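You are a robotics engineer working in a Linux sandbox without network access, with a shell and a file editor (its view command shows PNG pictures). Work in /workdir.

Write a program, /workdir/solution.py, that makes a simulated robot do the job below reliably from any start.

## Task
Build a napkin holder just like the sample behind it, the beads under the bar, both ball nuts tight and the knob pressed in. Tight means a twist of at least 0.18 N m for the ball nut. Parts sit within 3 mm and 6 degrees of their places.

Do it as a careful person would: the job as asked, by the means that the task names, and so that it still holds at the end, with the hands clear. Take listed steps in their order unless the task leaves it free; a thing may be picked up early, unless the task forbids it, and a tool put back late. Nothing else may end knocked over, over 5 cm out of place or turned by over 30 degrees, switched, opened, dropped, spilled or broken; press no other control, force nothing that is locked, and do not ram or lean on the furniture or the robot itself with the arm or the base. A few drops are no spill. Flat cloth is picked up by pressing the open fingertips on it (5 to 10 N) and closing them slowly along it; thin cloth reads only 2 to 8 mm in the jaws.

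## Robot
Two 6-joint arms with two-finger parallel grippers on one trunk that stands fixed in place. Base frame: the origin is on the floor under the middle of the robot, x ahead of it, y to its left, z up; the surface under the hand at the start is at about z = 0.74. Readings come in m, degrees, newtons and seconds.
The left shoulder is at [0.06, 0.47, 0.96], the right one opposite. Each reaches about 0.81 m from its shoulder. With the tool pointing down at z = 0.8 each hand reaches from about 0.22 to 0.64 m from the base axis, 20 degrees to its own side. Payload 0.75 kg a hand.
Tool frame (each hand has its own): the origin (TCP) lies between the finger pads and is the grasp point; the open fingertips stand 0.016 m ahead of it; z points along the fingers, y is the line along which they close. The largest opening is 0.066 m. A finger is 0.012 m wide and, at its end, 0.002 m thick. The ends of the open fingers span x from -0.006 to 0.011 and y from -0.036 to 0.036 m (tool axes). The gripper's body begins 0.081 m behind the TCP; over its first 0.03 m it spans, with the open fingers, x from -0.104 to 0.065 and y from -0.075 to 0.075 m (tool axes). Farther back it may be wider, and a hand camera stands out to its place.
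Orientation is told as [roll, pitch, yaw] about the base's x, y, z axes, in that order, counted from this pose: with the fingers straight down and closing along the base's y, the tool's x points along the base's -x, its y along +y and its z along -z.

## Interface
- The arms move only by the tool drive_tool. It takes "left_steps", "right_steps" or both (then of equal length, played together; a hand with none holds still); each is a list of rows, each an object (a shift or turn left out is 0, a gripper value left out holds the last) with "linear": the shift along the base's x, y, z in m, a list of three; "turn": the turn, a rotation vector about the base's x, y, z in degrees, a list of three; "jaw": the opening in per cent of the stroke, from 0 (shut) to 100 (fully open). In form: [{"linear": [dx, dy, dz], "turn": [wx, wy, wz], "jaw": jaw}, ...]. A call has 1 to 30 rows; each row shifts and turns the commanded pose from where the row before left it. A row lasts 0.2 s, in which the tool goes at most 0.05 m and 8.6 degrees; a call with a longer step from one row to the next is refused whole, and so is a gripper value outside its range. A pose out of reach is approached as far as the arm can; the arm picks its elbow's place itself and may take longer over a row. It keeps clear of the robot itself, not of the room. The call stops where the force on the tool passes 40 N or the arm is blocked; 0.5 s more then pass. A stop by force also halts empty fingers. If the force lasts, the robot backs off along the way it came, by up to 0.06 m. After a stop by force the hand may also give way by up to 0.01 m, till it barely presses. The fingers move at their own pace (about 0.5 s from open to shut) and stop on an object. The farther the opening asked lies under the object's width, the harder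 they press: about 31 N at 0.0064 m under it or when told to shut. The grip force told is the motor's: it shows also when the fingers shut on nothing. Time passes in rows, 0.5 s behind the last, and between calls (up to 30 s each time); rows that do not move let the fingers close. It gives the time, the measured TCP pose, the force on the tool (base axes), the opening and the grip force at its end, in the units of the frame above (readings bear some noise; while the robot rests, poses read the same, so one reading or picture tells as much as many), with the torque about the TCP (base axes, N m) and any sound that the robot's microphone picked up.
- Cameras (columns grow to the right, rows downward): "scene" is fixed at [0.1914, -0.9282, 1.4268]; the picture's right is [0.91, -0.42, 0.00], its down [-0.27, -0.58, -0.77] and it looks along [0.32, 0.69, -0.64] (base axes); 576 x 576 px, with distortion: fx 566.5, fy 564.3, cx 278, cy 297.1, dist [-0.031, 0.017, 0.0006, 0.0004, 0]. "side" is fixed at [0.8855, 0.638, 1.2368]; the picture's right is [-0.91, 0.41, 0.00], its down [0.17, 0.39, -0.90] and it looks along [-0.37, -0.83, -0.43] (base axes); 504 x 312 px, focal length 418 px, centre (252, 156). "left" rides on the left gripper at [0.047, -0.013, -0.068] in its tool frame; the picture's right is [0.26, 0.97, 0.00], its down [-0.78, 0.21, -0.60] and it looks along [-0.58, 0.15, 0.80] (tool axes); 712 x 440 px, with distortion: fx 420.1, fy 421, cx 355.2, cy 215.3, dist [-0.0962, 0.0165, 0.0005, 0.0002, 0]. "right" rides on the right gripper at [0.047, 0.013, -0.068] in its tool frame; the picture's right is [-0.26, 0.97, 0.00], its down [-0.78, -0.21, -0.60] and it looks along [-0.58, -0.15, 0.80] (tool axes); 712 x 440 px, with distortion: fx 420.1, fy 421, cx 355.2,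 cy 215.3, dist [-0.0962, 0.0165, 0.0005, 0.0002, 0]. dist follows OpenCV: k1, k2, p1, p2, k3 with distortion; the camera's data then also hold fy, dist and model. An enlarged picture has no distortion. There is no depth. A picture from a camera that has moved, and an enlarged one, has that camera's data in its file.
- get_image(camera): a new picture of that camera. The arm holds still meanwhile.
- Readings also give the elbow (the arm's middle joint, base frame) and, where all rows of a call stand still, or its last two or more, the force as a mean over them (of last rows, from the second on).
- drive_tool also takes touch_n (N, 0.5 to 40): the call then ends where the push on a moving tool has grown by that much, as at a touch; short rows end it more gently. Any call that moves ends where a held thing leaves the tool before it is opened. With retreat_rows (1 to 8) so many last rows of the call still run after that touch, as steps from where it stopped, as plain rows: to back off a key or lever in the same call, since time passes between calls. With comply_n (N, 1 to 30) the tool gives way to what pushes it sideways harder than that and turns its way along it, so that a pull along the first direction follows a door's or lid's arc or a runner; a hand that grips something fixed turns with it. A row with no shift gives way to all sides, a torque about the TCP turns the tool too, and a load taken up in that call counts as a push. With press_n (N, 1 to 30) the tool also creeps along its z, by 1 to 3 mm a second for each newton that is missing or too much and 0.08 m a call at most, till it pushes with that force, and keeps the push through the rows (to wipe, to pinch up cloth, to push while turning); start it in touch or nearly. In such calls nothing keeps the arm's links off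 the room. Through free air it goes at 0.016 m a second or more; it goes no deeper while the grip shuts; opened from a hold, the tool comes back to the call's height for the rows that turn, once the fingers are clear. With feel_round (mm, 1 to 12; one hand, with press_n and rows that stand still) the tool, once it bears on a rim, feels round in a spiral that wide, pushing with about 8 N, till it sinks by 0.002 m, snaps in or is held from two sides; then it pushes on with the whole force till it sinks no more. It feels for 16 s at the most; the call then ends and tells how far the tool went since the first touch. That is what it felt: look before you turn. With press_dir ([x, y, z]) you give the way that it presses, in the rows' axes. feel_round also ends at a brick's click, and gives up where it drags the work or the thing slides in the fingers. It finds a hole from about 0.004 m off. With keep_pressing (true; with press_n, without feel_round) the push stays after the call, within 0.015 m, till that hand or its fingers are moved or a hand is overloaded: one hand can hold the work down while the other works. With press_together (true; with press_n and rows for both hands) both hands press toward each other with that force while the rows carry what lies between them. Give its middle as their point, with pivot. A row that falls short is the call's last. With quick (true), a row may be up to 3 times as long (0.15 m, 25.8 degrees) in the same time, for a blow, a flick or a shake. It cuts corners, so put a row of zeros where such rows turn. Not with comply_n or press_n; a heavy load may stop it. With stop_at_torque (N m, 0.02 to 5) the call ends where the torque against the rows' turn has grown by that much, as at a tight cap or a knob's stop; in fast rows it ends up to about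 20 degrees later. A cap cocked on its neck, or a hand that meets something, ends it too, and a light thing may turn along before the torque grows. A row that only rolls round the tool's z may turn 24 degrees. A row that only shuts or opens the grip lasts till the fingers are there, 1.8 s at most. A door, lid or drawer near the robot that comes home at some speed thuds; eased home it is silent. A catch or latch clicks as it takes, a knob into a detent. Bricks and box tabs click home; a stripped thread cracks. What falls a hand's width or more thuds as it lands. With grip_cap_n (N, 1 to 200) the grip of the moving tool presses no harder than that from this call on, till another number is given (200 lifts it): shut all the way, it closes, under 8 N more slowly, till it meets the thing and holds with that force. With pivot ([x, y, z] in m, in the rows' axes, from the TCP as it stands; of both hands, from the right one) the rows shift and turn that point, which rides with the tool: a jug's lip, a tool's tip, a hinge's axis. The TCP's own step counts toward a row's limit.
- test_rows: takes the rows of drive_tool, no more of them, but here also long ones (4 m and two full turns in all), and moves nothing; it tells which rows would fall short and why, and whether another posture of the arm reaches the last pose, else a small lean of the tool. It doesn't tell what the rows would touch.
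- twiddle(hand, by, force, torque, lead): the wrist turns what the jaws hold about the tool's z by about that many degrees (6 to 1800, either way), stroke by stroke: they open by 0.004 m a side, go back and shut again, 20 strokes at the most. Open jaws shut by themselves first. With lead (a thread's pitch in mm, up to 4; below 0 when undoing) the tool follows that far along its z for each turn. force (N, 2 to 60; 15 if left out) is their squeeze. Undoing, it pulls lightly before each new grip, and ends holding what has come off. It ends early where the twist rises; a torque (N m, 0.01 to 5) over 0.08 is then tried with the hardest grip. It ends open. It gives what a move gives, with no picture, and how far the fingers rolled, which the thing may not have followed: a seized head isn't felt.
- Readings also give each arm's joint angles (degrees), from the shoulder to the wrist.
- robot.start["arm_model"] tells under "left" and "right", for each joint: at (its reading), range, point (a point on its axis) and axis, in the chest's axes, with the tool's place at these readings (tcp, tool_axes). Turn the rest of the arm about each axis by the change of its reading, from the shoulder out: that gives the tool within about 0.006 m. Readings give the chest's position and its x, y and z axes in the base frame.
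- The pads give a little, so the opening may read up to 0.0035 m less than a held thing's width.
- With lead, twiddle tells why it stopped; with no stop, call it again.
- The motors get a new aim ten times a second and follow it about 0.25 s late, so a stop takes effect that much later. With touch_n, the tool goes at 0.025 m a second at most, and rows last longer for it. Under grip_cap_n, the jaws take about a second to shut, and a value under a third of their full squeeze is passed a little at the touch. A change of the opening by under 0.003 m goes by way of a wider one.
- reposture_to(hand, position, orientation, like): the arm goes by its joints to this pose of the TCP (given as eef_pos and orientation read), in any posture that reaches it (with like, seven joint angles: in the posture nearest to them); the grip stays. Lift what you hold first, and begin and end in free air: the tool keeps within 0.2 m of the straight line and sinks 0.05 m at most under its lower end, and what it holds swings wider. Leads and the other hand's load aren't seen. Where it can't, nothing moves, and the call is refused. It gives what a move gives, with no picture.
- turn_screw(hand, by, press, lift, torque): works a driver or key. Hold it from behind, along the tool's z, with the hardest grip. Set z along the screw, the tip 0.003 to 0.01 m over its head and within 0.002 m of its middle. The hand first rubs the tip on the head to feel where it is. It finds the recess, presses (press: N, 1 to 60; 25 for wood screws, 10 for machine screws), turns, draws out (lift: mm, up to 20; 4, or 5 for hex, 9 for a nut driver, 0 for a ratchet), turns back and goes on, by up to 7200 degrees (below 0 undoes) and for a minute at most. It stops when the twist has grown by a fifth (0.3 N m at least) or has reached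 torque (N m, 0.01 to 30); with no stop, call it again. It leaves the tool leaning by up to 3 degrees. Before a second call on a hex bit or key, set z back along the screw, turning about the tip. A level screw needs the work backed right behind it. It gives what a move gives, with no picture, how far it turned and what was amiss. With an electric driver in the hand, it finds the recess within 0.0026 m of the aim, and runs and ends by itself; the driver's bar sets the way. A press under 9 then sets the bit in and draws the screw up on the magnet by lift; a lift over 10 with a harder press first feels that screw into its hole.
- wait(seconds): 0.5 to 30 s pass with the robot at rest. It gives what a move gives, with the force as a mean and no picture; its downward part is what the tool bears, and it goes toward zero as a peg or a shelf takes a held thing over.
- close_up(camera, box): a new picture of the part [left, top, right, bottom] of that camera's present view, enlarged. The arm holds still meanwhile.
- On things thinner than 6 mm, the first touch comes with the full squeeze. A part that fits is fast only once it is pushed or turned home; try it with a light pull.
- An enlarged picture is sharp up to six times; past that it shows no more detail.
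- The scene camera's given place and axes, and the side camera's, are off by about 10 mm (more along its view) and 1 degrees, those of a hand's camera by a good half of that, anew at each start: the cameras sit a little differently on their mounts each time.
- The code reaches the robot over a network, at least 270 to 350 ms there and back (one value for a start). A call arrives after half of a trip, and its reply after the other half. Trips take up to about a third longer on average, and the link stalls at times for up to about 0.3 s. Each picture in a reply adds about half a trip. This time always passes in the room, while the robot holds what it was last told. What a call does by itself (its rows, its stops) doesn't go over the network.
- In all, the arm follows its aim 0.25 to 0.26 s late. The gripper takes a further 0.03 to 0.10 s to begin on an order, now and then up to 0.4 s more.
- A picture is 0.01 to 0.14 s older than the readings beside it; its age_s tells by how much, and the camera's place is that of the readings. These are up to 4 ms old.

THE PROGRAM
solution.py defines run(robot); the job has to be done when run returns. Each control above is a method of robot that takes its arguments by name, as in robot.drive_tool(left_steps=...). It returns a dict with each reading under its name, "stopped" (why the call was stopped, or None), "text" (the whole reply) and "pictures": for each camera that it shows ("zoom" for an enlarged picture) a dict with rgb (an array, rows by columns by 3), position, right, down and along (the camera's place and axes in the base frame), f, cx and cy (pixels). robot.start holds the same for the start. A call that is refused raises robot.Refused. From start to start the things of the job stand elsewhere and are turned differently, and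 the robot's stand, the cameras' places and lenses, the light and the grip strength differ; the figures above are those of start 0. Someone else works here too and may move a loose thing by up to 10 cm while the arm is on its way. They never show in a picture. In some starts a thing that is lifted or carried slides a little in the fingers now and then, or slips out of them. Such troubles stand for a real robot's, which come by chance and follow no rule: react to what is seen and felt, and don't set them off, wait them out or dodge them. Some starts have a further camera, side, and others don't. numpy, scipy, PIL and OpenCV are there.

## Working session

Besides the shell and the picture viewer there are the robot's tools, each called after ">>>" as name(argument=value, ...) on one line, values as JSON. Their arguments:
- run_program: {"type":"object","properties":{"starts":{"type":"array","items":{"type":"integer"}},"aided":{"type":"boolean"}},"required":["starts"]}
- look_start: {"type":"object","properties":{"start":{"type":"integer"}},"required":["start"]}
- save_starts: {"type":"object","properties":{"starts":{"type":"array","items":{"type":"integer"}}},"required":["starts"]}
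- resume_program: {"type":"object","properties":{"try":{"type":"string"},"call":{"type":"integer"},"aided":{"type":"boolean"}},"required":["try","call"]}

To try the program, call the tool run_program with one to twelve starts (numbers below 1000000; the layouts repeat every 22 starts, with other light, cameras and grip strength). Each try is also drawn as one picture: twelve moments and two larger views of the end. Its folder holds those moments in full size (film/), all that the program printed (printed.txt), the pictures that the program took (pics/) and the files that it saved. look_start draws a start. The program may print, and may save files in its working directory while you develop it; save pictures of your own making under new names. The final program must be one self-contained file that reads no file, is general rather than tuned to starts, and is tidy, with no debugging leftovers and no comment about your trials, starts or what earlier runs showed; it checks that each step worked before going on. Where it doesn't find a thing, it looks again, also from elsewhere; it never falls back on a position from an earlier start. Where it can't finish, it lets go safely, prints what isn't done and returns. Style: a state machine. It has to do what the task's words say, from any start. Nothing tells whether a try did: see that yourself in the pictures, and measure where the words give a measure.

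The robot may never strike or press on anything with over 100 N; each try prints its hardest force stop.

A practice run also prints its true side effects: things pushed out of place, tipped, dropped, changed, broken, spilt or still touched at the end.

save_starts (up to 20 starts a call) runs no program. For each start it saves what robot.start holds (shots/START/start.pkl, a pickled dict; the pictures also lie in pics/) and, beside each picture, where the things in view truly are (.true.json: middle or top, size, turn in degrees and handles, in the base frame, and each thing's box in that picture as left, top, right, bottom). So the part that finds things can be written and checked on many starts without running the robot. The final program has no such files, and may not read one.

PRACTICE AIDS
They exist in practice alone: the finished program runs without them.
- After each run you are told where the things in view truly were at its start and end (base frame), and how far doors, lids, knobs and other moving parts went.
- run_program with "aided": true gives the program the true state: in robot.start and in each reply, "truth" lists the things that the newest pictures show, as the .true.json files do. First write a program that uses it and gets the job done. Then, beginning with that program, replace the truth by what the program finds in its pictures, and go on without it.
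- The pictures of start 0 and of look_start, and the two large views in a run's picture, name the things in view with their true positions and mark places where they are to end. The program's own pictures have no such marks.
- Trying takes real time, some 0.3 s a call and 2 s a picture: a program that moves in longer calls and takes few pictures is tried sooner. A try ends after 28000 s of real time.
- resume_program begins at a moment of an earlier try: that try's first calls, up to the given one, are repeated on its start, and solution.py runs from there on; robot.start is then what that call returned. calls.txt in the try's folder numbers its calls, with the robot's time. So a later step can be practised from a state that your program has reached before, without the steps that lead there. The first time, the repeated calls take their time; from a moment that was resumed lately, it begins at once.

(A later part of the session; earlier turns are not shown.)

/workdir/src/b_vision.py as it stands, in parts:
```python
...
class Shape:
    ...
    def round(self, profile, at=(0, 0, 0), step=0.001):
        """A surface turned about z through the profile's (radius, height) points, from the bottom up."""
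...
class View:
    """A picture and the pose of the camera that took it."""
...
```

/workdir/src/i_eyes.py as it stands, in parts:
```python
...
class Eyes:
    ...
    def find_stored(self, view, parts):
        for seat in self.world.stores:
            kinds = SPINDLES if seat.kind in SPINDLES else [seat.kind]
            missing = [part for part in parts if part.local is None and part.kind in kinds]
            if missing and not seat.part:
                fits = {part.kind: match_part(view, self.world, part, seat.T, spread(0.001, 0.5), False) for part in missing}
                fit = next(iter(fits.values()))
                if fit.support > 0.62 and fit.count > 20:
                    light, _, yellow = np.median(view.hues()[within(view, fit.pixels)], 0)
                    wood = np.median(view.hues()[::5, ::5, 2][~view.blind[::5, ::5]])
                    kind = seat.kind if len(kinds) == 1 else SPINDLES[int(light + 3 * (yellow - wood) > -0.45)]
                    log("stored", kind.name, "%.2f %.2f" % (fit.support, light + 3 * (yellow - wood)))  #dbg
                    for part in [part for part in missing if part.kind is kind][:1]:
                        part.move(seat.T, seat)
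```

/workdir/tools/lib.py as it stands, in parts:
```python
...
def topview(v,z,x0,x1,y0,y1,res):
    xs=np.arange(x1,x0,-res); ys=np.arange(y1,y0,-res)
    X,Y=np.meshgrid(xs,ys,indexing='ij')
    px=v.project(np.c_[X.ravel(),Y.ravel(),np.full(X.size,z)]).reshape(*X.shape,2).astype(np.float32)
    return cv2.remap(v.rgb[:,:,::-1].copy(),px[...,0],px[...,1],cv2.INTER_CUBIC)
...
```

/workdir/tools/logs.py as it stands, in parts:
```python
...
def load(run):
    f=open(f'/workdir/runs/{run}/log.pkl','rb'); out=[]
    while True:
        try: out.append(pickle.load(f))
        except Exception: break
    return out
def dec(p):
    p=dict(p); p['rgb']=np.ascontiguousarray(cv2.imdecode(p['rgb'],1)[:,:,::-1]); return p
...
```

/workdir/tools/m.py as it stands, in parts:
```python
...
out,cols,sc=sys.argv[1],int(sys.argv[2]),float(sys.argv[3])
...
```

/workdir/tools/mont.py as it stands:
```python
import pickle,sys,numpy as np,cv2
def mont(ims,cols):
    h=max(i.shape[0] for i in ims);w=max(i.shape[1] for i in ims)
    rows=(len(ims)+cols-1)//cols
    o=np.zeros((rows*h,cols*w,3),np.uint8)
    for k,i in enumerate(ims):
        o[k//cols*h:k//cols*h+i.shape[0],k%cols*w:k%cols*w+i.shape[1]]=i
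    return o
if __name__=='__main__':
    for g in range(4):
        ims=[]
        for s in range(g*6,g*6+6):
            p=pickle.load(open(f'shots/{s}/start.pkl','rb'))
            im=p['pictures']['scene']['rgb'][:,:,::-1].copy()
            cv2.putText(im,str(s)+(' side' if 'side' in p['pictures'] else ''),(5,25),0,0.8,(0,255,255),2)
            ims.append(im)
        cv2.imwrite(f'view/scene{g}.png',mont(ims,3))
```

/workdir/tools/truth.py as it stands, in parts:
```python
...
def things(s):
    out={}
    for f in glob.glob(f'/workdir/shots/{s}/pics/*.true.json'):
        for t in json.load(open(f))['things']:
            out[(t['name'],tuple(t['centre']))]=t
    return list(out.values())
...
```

View /workdir/start0/pics/000_scene.png

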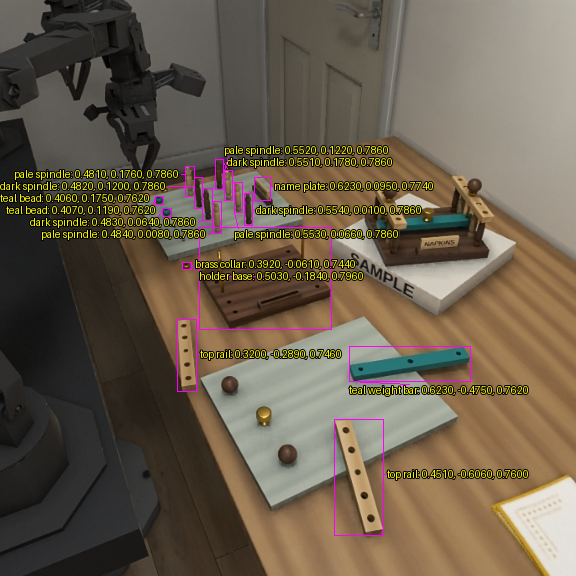

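```bash
cd /workdir; cat tools/truth.py tools/logs.py exp/e4.py; sed -i 's/> -0.45)\]/> -0.25)]/' src/i_eyes.py; grep -n "0.25)\]" src/i_eyes.py; cd tools; python3 - <<'E'
from truth import things
import numpy as np
for s in range(22):
    tr=things(s); b=[t for t in tr if t['name']=='holder base'][0]
    sp=np.mean([t['centre'] for t in tr if 'spindle' in t['name']],0)
    print(s,'base',np.round(b['centre'][:2],3),round(b['yaw']),'rack',np.round(sp[:2],2),' '.join('%s(%.2f,%.2f,%.0f,%.0f)'%(t['name'].split()[-1][:3],*t['centre'][:2],t['centre'][2]*1e3-740,t['yaw']) for t in tr if t['name'].split()[-1] in('rail','bar','collar','plate')))
E
```

```text
import json,glob
def things(s):
    out={}
    for f in glob.glob(f'/workdir/shots/{s}/pics/*.true.json'):
        for t in json.load(open(f))['things']:
            out[(t['name'],tuple(t['centre']))]=t
    return list(out.values())
if __name__=='__main__':
    names=set()
    for s in range(24):
        T=things(s)
        names|={t['name'] for t in T}
        o=[]
        for n,a in [('holder base','B'),('name plate','P'),('teal weight bar','W'),('top rail','R'),('brass collar','C')]:
            for t in T:
                if t['name']==n: o.append(f"{a}({t['centre'][0]:.3f},{t['centre'][1]:.3f},{t['centre'][2]:.3f},{t['yaw']:.0f}"+(f",t{t['tilt']}" if t['tilt'] else '')+')')
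        print(s,' '.join(o))
    print(names)
    for s in range(24):
        for t in things(s):
            if t['name'] not in ('holder base','name plate','teal weight bar','top rail','brass collar','teal bead','dark spindle','pale spindle'): print(s,t)
import pickle,cv2,numpy as np
def load(run):
    f=open(f'/workdir/runs/{run}/log.pkl','rb'); out=[]
    while True:
        try: out.append(pickle.load(f))
        except Exception: break
    return out
def dec(p):
    p=dict(p); p['rgb']=np.ascontiguousarray(cv2.imdecode(p['rgb'],1)[:,:,::-1]); return p
def pics(run):
    last=None; out=[]
    for name,kw,r in load(run):
        if name in('note','refused'): continue
        if 'time' in r: last=r
        for c,p in r['pictures'].items():
            out.append((kw.get('camera',c),dec(p),last))
    return out
def run(robot):
    robot=Recorder(robot); x=X(robot); x.init(); L,R=x.L,x.R
    n=int(_os.getcwd().split('start')[-1]); mode=3 if n==13 else n//22
    Bs=x.place('base'); views=[(0,0,0),(50,10,0),(-40,10,-10)]
    x.park(L); x.survey(R,[(Bs[:3,3],views+[(90,-10,0)])])
    def st(tag,a,r): x.p(tag,a.T[:3,3]*1e3,'F',a.force,'M',a.moment*100,'w %.1f f %.1f'%(a.width*1e3,a.squeeze),'q6 %.0f'%(a.q[5]/DEG),r['stopped'] or '',x.sound(r),'t %.0f'%r['time'])
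    if mode==0:
        for p,tilt,inward in (((.42,-.25),0,0),((.42,-.25),0,.6),((.33,-.27),0,.6),((.42,-.25),25,.7)):
            tip=vec(*p,.756); hd=x.hd(R,tip); T=pose(tip+UP*.004,tool_axes(hd,tilt*DEG))@pose((-.0025,0,-.018))
            x.travel(R,T,jaw=0,ready=True,z=.9); x.settle(R,T,within=.001); robot.note('stiff',(p,tilt,inward))
            st('d',R,x.down(R,.004,rest=2))
            for k in range(12):
                r=R.slide([(-UP-heading(hd)*inward)*.0025],rest=2); st('d',R,r); robot.note('cmd',(R.aim,R.q,R.force,R.moment))
                if R.force[2]>24: break
            for j in range(k+1):
                r=R.slide([(UP+heading(hd)*inward)*.0025],rest=2); st('u',R,r); robot.note('cmd',(R.aim,R.q,R.force,R.moment))
            R.planned=R.q; x.line(R,shifted(R.T,UP*.04))
        P=x.tr('top rail',(.349,-.385)); tip=apply(P,(.018,0,.006)); hd=x.hd(R,tip); T=pose(tip+UP*.004,tool_axes(hd))@pose((-.0025,0,-.018))
        x.travel(R,T,ready=True,z=.9); x.settle(R,T,within=.001); x.look(R,tag='drag'); x.down(R,.004); st('p',R,R.slide([(-UP-heading(hd)*.6)*.004],rest=2))
        for k in range(5): st('drag',R,R.slide([vec(.004,0,0)]*3,rest=1))
        x.look(R,tag='drag'); R.planned=R.q; x.line(R,shifted(R.T,UP*.05)); x.look(R,tag='drag'); x.park(R)
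    if mode==1:
        sx=-1 if norm(apply(Bs,(.08,0,0))-L.shoulder)<norm(apply(Bs,(-.08,0,0))-L.shoulder) else 1
        rod=apply(Bs,(sx*ROD_X,0,0))
        x.gx=0; x.pick(R,'nut',pose((.269,-.246,.771)),0,x.hd(R,(.27,-.243)),0,.045,depth=.011,sig=.003)
        for sgn in(1,-1):
            T=pose(rod+UP*.14,tool_axes(x.hd(R,rod)+sgn*140*DEG)); q=R.joints_for(T)
            if q is not None and q[5]<0: yaw=x.hd(R,rod)+sgn*140*DEG
        rep,h=x.hover(R,pose((sx*ROD_X,0,.093+.014)),-.014,0,yaw,gap=.004); z=lambda:x.zoom('side',rod+UP*.095,.025)
        z()
        for k in range(3): rep('down',x.down(R,.003,rest=2))
        z()
        def roll(deg,feed,**kw):
            ax=R.kinematics.forward(R.aim)[:3,2]; m=math.ceil(abs(deg)/23); rows=[]
            for i in range(m):
                rows.append({'turn':(ax*deg/m).tolist()})
                if feed and i%4==3: rows.append({'linear':[0,0,-feed*4/m]})
            r=robot.drive_tool(right_steps=rows+[{},{}],**kw); R.read(r); R.aim=R.aim+vec(0,0,0,0,0,deg*DEG)
            if feed: R.aim=R.kinematics.inverse(shifted(R.kinematics.forward(R.aim),-UP*feed*4*(m//4)/m))
            R.planned=R.q; st('roll',R,r); return r
        for k in range(16):
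            roll(140,.0004); roll(140,.0004); x.grip(R,.034); roll(-280,0); z(); x.grip(R); x.p('h',h()*1e3)
        x.release(R,.05); z(); x.park(R)
    if mode==2:
        x.park(R); x.survey(L,[(x.place('rack')[:3,3],[(0,0,0),(60,0,0),(-50,-10,10)]),(Bs[:3,3],views[:2])]); x.park(L)
        def show(a,o,dz,half):
            k=np.sign(a.shoulder[1]); p=vec(.42,k*.10,.97); hd=x.hd(o,p)
            for j,yaw in enumerate((hd+math.pi if False else hd+k*-math.pi/2,hd+k*-math.pi*.9)):
                x.travel(a,pose(p,tool_axes(yaw)),z=.93); c=(a.T@a.held[1])[:3,3]+UP*dz
                if j==0:
                    Rc=tool_axes(hd,25*DEG)@o.mount[:3,:3]; x.travel(o,pose(c-Rc@unit(vec(0,.42,1))*.27,Rc)@inv(o.mount),z=.9)
                v=x.look(o,marks=(),tag='show'); x.hzoom(o,v,c,half); robot.note('show',(o.hand,v.T,a.T@a.held[1]))
            x.park(o)
        def putback(a,G):
            x.travel(a,shifted(G,UP*.02),ready=True); x.settle(a,shifted(G,UP*.02)); x.down(a,.02); x.release(a,.04,.08); x.park(a)
        for a,o,kind,P,dz,jaw,zz,half in((R,L,'nut',pose((.269,-.246,.771)),0,.045,0,5),(R,L,'knob',pose((.270,-.316,.756)),.017,.045,.008,5),
              (R,L,'collar',x.tr('brass collar',(.29,0)),.002,.036,0,6),(L,R,'bead',x.tr('teal bead',(.306,.263)),0,.036,0,6),
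              (L,R,'spindle',x.place('rack')@pose((*RACK[3],.030)),.034,.028,0,2.6)):
            x.pick(a,kind,P,dz,x.hd(a,P[:3,3]),0,jaw,sig=.003 if kind!='spindle' else .0005,depth=.014,zoom=False); G=x.G
            show(a,o,zz,half)
            if kind!='spindle': putback(a,G)
            else:
                c=(a.T@a.held[1])[:3,3]; Rc=tool_axes(x.hd(o,c),25*DEG)@o.mount[:3,:3]; x.travel(o,pose(c-Rc@unit(vec(0,.42,1))*.27,Rc)@inv(o.mount),z=.9); v=x.look(o,marks=(),tag='show')
                for d in(-.025,0,.025): x.hzoom(o,v,c+UP*d,6)
                c=apply(x.place('rack'),(*RACK[0],.05)); x.park(a); Rc=tool_axes(x.hd(o,c),25*DEG)@o.mount[:3,:3]; x.travel(o,pose(c-Rc@unit(vec(0,.42,1))*.33,Rc)@inv(o.mount),z=.95); v=x.look(o,tag='show')
                for i in(0,4): x.hzoom(o,v,apply(x.place('rack'),(*RACK[i],.05)),5)
                x.park(o)
    if mode==3:
        rod=min([apply(Bs,(k*ROD_X,0,0)) for k in(-1,1)],key=lambda p:p[0]); hd=x.hd(R,rod)
        G=pose(rod+UP*.03,tool_axes(hd,18*DEG))@pose((-.0025,0,-.012)); x.travel(R,shifted(G,UP*.03),jaw=.03,z=.97); x.look(R,tag='rod'); x.line(R,G,.005); x.grip(R)
        for k in range(4):
            x.line(R,shifted(G,vec(-.03,-.006,0)*(k+1)),.006); x.look(R,marks=(),tag='drag')
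        x.grip(R,.03); x.line(R,shifted(R.T,UP*.1)); x.park(R)
186:                    kind = seat.kind if len(kinds) == 1 else SPINDLES[int(light + 3 * (yellow - wood) > -0.25)]
0 base [ 0.503 -0.184] 0 rack [0.52 0.09] bar(0.62,-0.47,22,-13) pla(0.62,0.10,34,-89) rai(0.32,-0.29,6,76) rai(0.45,-0.61,20,-104) col(0.39,-0.06,4,93)
1 base [ 0.372 -0.15 ] -72 rack [0.39 0.17] bar(0.52,-0.44,22,-94) pla(0.49,0.17,34,-94) rai(0.60,-0.40,6,-89) rai(0.38,-0.45,22,81) col(0.47,0.28,20,-176)
2 base [ 0.468 -0.145] 71 rack [0.49 0.12] bar(0.64,-0.40,22,29) pla(0.59,0.13,34,-86) rai(0.38,-0.60,6,-163) rai(0.46,-0.40,22,-89) col(0.61,0.01,20,141)
3 base [ 0.495 -0.128] 0 rack [0.52 0.11] bar(0.58,-0.45,22,-98) pla(0.62,0.11,34,-91) rai(0.43,-0.36,22,82) rai(0.33,-0.38,6,82) col(0.55,-0.02,8,-180)
4 base [ 0.402 -0.208] -70 rack [0.45 0.1 ] bar(0.57,-0.48,22,-92) pla(0.56,0.10,34,-90) rai(0.47,-0.42,22,120) rai(0.35,-0.64,6,-31) col(0.26,0.19,8,43)
5 base [ 0.5   -0.107] -74 rack [0.48 0.16] bar(0.68,-0.38,6,89) pla(0.59,0.17,34,-85) rai(0.51,-0.32,22,174) rai(0.47,-0.53,6,5) col(0.36,-0.15,4,115)
6 base [ 0.406 -0.067] 84 rack [0.42 0.24] bar(0.48,-0.31,22,-89) pla(0.52,0.23,34,-90) rai(0.56,-0.34,15,-55) rai(0.35,-0.39,22,74) col(0.29,-0.01,4,-122)
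7 base [ 0.39  -0.135] -156 rack [0.46 0.12] bar(0.58,-0.42,22,-98) pla(0.56,0.13,34,-87) rai(0.64,-0.50,6,80) rai(0.41,-0.55,6,-11) col(0.30,0.09,20,96)
8 base [0.554 0.019] -89 rack [0.55 0.27] bar(0.64,-0.25,22,-78) pla(0.65,0.28,34,-86) rai(0.71,-0.24,6,88) rai(0.54,-0.28,22,7) col(0.70,0.37,4,21)
9 base [ 0.545 -0.062] 175 rack [0.48 0.17] bar(0.62,-0.40,22,100) pla(0.58,0.16,34,-92) rai(0.54,-0.51,22,109) rai(0.54,-0.25,18,-87) col(0.33,0.00,4,162)
10 base [ 0.401 -0.228] -163 rack [0.43 0.04] bar(0.65,-0.52,19,29) pla(0.54,0.04,34,-89) rai(0.52,-0.53,22,-96) rai(0.47,-0.48,22,70) col(0.27,0.12,4,-97)
11 base [ 0.541 -0.062] -173 rack [0.48 0.21] bar(0.64,-0.41,21,160) pla(0.58,0.21,34,-89) rai(0.53,-0.34,22,81) rai(0.37,-0.03,6,74) col(0.36,0.12,20,86)
12 base [ 0.459 -0.047] 80 rack [0.58 0.21] bar(0.71,-0.34,20,-9) pla(0.68,0.20,34,-92) rai(0.56,-0.47,21,91) rai(0.50,-0.40,22,79) col(0.60,0.36,4,-73)
13 base [ 0.556 -0.032] -174 rack [0.51 0.21] bar(0.64,-0.32,22,-32) pla(0.62,0.20,34,-95) rai(0.47,-0.24,22,91) rai(0.43,-0.46,22,-7) col(0.33,0.12,4,19)
14 base [ 0.436 -0.099] -82 rack [0.43 0.17] bar(0.56,-0.43,22,-94) pla(0.54,0.16,34,-94) rai(0.41,-0.26,6,-178) rai(0.45,-0.48,22,-77) col(0.26,0.01,4,126)
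15 base [ 0.402 -0.067] -104 rack [0.47 0.2 ] bar(0.53,-0.35,22,-92) pla(0.57,0.20,34,-90) rai(0.46,-0.27,22,64) rai(0.56,-0.37,22,-93) col(0.31,0.26,8,90)
16 base [ 0.467 -0.163] -77 rack [0.45 0.16] bar(0.53,-0.41,22,-88) pla(0.55,0.16,34,-88) rai(0.59,-0.37,11,94) rai(0.32,-0.59,6,-144) col(0.40,0.00,4,174)
17 base [ 0.47  -0.078] 8 rack [0.45 0.16] bar(0.57,-0.41,22,101) pla(0.55,0.16,34,-87) rai(0.33,-0.22,6,163) rai(0.43,-0.38,22,168) col(0.28,0.06,4,-157)
18 base [ 0.38  -0.099] 5 rack [0.39 0.17] bar(0.65,-0.44,17,-78) pla(0.50,0.17,34,-90) rai(0.54,-0.39,22,88) rai(0.46,-0.43,22,63) col(0.55,0.26,4,145)
19 base [ 0.525 -0.186] 61 rack [0.49 0.1 ] bar(0.57,-0.45,22,-88) pla(0.59,0.10,34,-90) rai(0.49,-0.53,22,-85) rai(0.44,-0.46,22,-88) col(0.31,0.02,4,-74)
20 base [ 0.507 -0.21 ] -85 rack [0.44 0.08] bar(0.64,-0.50,16,-134) pla(0.55,0.07,34,-91) rai(0.38,-0.29,6,87) rai(0.37,-0.63,11,0) col(0.62,0.08,4,154)
21 base [ 0.429 -0.132] 9 rack [0.42 0.12] bar(0.56,-0.44,20,146) pla(0.52,0.12,34,-89) rai(0.43,-0.43,22,-87) rai(0.39,-0.58,18,87) col(0.29,-0.20,4,146)
```

```bash
cd /workdir; cat tools/m.py; ls runs/014_start3 runs/014_start3/pics | head -30; python3 - <<'E'
import sys; sys.path.insert(0,'tools')
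from lib import *
ims=[]
for s in (3,12,19,20):
    L=load(f'014_start{s}')
    r=[r for n,k,r in L if n=='get_image' and k['camera']=='scene'][0]
    v=View(dec(r['pictures']['scene']))
    ims.append(topview(v,.75,.15,.95,-.78,.52,.002))
cv2.imwrite('view/out.png',np.vstack([np.hstack(ims[:2]),np.hstack(ims[2:])]))
E
```

```text
import sys,cv2,numpy as np,os
sys.path.insert(0,'/workdir/tools')
from mont import mont
# usage: m.py out cols scale files...
out,cols,sc=sys.argv[1],int(sys.argv[2]),float(sys.argv[3])
ims=[]
for f in sys.argv[4:]:
    im=cv2.imread(f)
    im=cv2.resize(im,None,fx=sc,fy=sc,interpolation=cv2.INTER_CUBIC if sc>1 else cv2.INTER_AREA)
    cv2.putText(im,os.path.basename(f)[:-4],(3,14),0,0.5,(0,255,255),1)
    ims.append(im)
cv2.imwrite('/workdir/view/'+out+'.png',mont(ims,cols))
runs/014_start3:
calls.txt
film
film.png
log.pkl
out.txt
pics
printed.txt
solution.py

runs/014_start3/pics:
000_left.json
000_left.png
000_right.json
000_right.png
000_scene.json
000_scene.png
000_side.json
000_side.png
004_scene.json
004_scene.png
005_zoom.json
005_zoom.png
006_zoom.json
006_zoom.png
007_zoom.json
007_zoom.png
008_zoom.json
008_zoom.png
009_zoom.json
```

View /workdir/view/out.png

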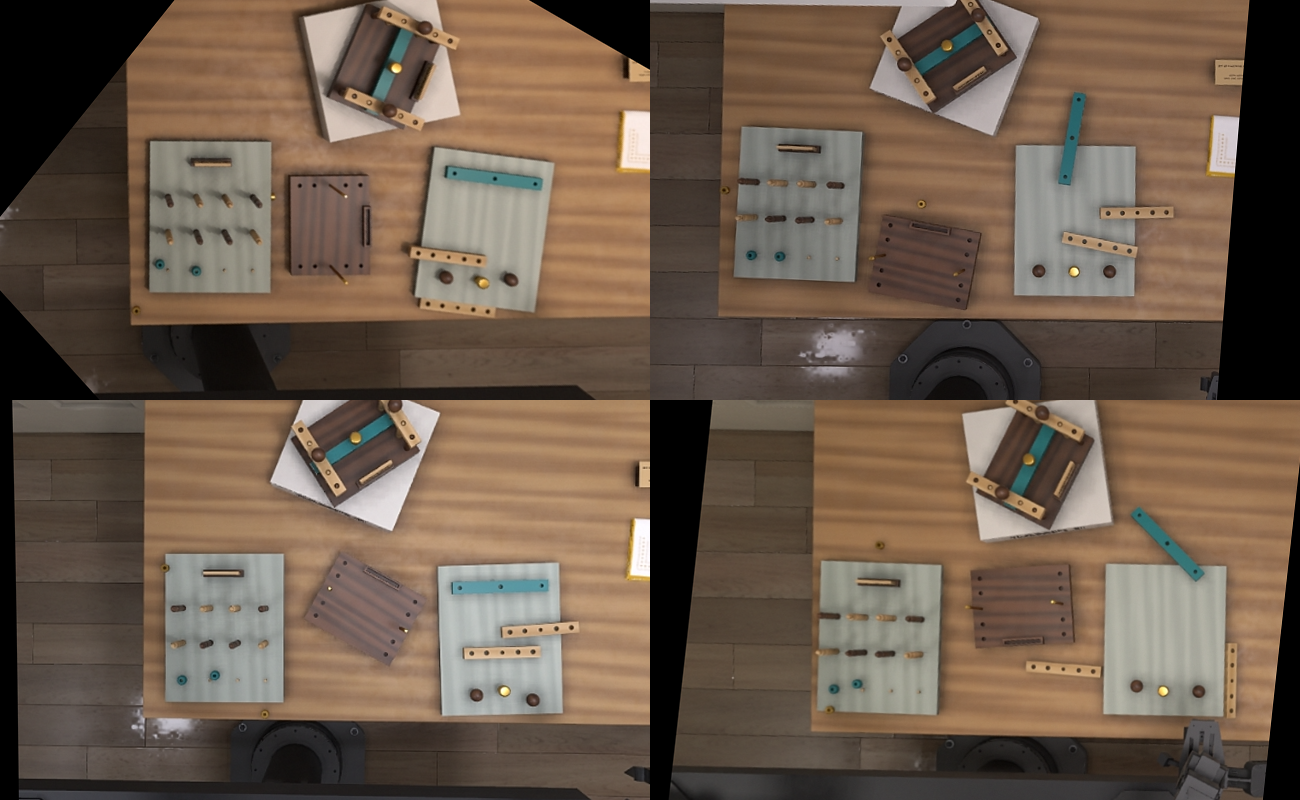

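```bash
cd /workdir; ls runs; for d in runs/012* runs/011*; do echo == $d; wc -l $d/out.txt; done; f=$(grep -l "^roll" runs/*/out.txt | tail -1); echo $f; grep -v "^grip\|^look" $f | cut -c1-150 | head -75
```

```text
003_start0
004_start0
005_start0
005_start1
005_start6
005_start8
006_start6
007_start6
008_start6
009_start6
010_start6
011_start28
011_start50
011_start6
012_start13
012_start28
012_start50
012_start6
013_start0
013_start1
013_start10
013_start2
013_start3
013_start4
013_start5
013_start6
013_start7
013_start8
013_start9
014_start11
014_start12
014_start13
014_start14
014_start15
014_start16
014_start17
014_start18
014_start19
014_start20
014_start21
014_start3
== runs/012_start13
20 runs/012_start13/out.txt
== runs/012_start28
125 runs/012_start28/out.txt
== runs/012_start50
136 runs/012_start50/out.txt
== runs/012_start6
57 runs/012_start6/out.txt
== runs/011_start28
65 runs/011_start28/out.txt
== runs/011_start50
94 runs/011_start50/out.txt
== runs/011_start6
151 runs/011_start6/out.txt
runs/012_start28/out.txt
travel [-0.3   0.52 -1.1   0.18 -0.17 -0.07]  t=2
travel [-0.67  0.87 -3.44 -0.42 -0.11  0.31]  t=5
travel [ 0.88  0.48  0.97  0.13  0.08 -0.25]  t=9
travel [ 0.05 -1.2   0.05  0.07  0.05  0.03]  t=13
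travel [-0.7   0.26  1.26  0.19 -0.02 -0.09]  t=19
travel [ 0.12 -0.92 -3.36 -0.32  0.4  -0.03]  t=24
find nut 1.0 64 [-0.36 -0.91  1.04 -0.   -0.    0.07]
settle 0 calls [ 0.49  0.11  0.85  0.28 -0.41 -0.11]
at [-1.12 -0.15 -0.79  0.23 -0.24 -0.17]
line [ 1.07  1.58  1.54 -0.    0.04 -0.11] F [ 0.4 -0.7 -2.6] w 23.3  
line [-2.04 -0.25  0.28  0.13  0.14  0.41] F [-1.  -0.9 -3.6] w 23.3  
inhand 0.3 51 [ 1.23  0.24  1.65  0.05  0.39 -0.06]
travel [ 1.28  0.77 -0.32  0.3  -0.25 -0.06]  t=41
inhand 0.99 44 [ 1.27  1.52 -1.11  0.35 -1.29 -0.41]
settle 3 calls [-1.26 -0.45 -1.18 -0.18  0.33 -0.16]
down [-1.1  -0.24  1.81] F [0.7 0.  5.2] w 23.3  [] 
down [-0.52  0.04  1.29] F [-0.8 -1.6  7.3] w 23.3  [] 
down [-0.11  1.42  0.29] F [ 0.1 -0.5  9.3] w 23.2  [] 
roll [ 399.06 -142.59  873.16] F [2.6 0.8 7.9] M [ -2. -11.   9.] w 23.2 f 24.1 q6 0   t 59
roll [ 396.35 -145.1   868.13] F [-1.4 -1.4 -1.2] M [ 1. -6.  2.] w 0.1 f 17.8 q6 50 stopped in row 5 (right hand): the held thing left the tool; the 
roll [ 398.52 -144.97  870.1 ] F [-0.3  0.4  0.3] M [-1.  7. -9.] w 34.0 f 0.1 q6 -175   t 65
h -4.462662647443771
roll [ 396.97 -141.35  869.23] F [1.5 0.6 0. ] M [ 3. -5.  4.] w 0.2 f 18.5 q6 -38   t 70
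roll [ 398.3  -144.73  866.34] F [ 2.6  1.2 -0.1] M [2. 0. 0.] w 0.2 f 18.5 q6 104   t 73
roll [ 398.45 -145.92  870.  ] F [-1.  -0.5  0.3] M [-2.  5. -8.] w 33.9 f 0.1 q6 -175   t 78
h -4.51395718183234
roll [ 395.54 -141.5   866.23] F [4.  3.2 0.8] M [-7.  4.  8.] w 0.0 f 19.2 q6 -38   t 83
roll [ 398.33 -145.07  863.92] F [ 1.7  0.9 -1.8] M [ 6. -7.  6.] w 0.0 f 18.5 q6 104   t 86
roll [ 399.34 -145.    866.62] F [3.1 3.2 0.7] M [-8.  5. -6.] w 34.2 f 0.0 q6 -175   t 91
h -7.9386145979184475
roll [ 396.22 -141.5   867.  ] F [2.5 1.8 0.4] M [-3.  2.  9.] w 0.0 f 18.5 q6 -38   t 96
roll [ 397.76 -146.14  862.78] F [ 1.9  1.6 -1.8] M [ 7. -3.  2.] w 0.0 f 19.2 q6 104   t 99
roll [ 399.79 -143.78  869.02] F [2.  1.9 0.9] M [-3.  6. -9.] w 34.1 f 0.1 q6 -175   t 104
h -5.8945104879639665
roll [ 395.64 -141.06  866.27] F [2.2 3.  1.3] M [-8.  2.  3.] w 0.0 f 19.1 q6 -38   t 109
roll [ 396.66 -147.25  861.24] F [-0.6 -0.7 -2.3] M [ 2. -4.  8.] w 0.0 f 18.7 q6 104   t 112
roll [ 399.97 -144.82  867.5 ] F [3.4 3.1 0.5] M [ 0.  5. -8.] w 34.0 f 0.1 q6 -175   t 117
h -7.426071239616028
roll [ 394.97 -140.75  865.87] F [ 2.8  2.6 -0.1] M [-4.  1.  6.] w 0.0 f 18.9 q6 -38   t 122
roll [ 397.81 -146.81  862.  ] F [ 2.   1.  -1.3] M [ 7. -1.  4.] w 0.0 f 18.4 q6 104   t 125
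roll [ 399.96 -144.17  867.83] F [3.2 2.8 0.5] M [-3.  5. -8.] w 34.0 f 0.1 q6 -175   t 130
h -7.2950025376998795
roll [ 395.71 -140.86  866.19] F [1.2 2.2 0. ] M [-5.  0.  4.] w 0.0 f 18.8 q6 -39   t 135
roll [ 399.17 -146.01  861.4 ] F [ 3.3  2.4 -1. ] M [5. 0. 4.] w 0.0 f 18.9 q6 104   t 138
roll [ 399.54 -144.21  866.92] F [ 2.6  2.  -0.3] M [ 1.  3. -9.] w 34.1 f 0.0 q6 -175   t 144
h -7.680384444574417
roll [ 395.06 -141.84  864.98] F [ 1.   1.5 -0.7] M [ 2. -2.  6.] w 0.0 f 18.5 q6 -38   t 149
roll [ 397.38 -146.5   861.03] F [ 0.4  0.1 -1.9] M [7. 0. 5.] w 0.0 f 18.8 q6 104   t 152
roll [ 399.96 -144.67  868.17] F [1.5 1.6 0.1] M [-3.  7. -7.] w 33.9 f 0.0 q6 -175   t 157
h -6.92296689766736
roll [ 396.1  -141.33  865.14] F [2.  1.9 0. ] M [-1. -3.  6.] w 0.3 f 18.9 q6 -38   t 162
roll [ 397.37 -145.66  859.56] F [ 2.6  0.6 -1.3] M [ 2. -1.  5.] w 0.3 f 18.9 q6 104   t 164
roll [ 400.35 -144.21  866.79] F [1.9 2.4 0.9] M [-7.  4. -2.] w 33.9 f 0.1 q6 -175   t 170
h -8.748505208700518
roll [ 395.85 -141.69  864.81] F [1.4 1.5 0. ] M [-7.  2.  7.] w 0.1 f 19.1 q6 -38   t 175
roll [ 396.95 -146.21  860.1 ] F [1.5 0.6 0.3] M [-4.  1.  2.] w 0.1 f 18.7 q6 104   t 178
roll [ 398.37 -145.49  864.53] F [1.4 1.1 0.4] M [-2.  3. -4.] w 33.9 f 0.0 q6 -175   t 183
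h -10.019362899551854
roll [ 396.11 -141.59  863.83] F [2.1 2.5 0.7] M [1. 4. 4.] w 0.0 f 18.8 q6 -39   t 188
roll [ 397.23 -146.3   859.14] F [ 2.4 -0.3 -1.9] M [ 0. -3.  4.] w 0.0 f 19.1 q6 104   t 191
roll [ 400.15 -143.99  864.85] F [ 4.   2.7 -0.8] M [-3.  8. -5.] w 33.7 f 0.1 q6 -175   t 196
h -9.816239866341503
roll [ 396.16 -140.88  863.67] F [3.1 3.5 0. ] M [-5.  0.  9.] w 0.2 f 18.9 q6 -39   t 201
roll [ 397.4  -147.42  858.93] F [ 0.8  0.1 -2.3] M [ 7. -2.  6.] w 0.2 f 19.6 q6 104   t 204
roll [ 400.39 -143.63  866.45] F [1.9 2.3 1. ] M [ 0.  5. -5.] w 34.0 f 0.1 q6 -175   t 209
h -8.625101996958207
roll [ 395.64 -141.32  863.43] F [ 2.4  2.7 -0.3] M [-1.  4.  5.] w 0.0 f 18.7 q6 -39   t 214
roll [ 397.24 -146.4   858.17] F [ 0.7  1.5 -2.2] M [ 5. -1.  4.] w 0.0 f 18.7 q6 104   t 217
roll [ 399.21 -144.44  864.56] F [0.7 1.4 0.4] M [ 10.  -1. -10.] w 34.2 f 0.0 q6 -175   t 222
h -10.284100905287751
roll [ 395.31 -140.89  862.58] F [2.6 3.2 0.2] M [-9.  5.  8.] w 0.1 f 18.8 q6 -39   t 227
roll [ 397.97 -146.3   858.45] F [ 1.1  0.3 -1.2] M [ 5. -3.  1.] w 0.1 f 19.4 q6 104   t 230
roll [ 399.29 -143.86  864.94] F [ 1.3 -0.4  0.9] M [-2.  6. -5.] w 34.2 f 0.0 q6 -175   t 235
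h -9.957511740236624
roll [ 396.3  -141.45  861.96] F [ 2.5  3.9 -0.6] M [1. 6. 9.] w 0.0 f 18.9 q6 -39   t 240
```

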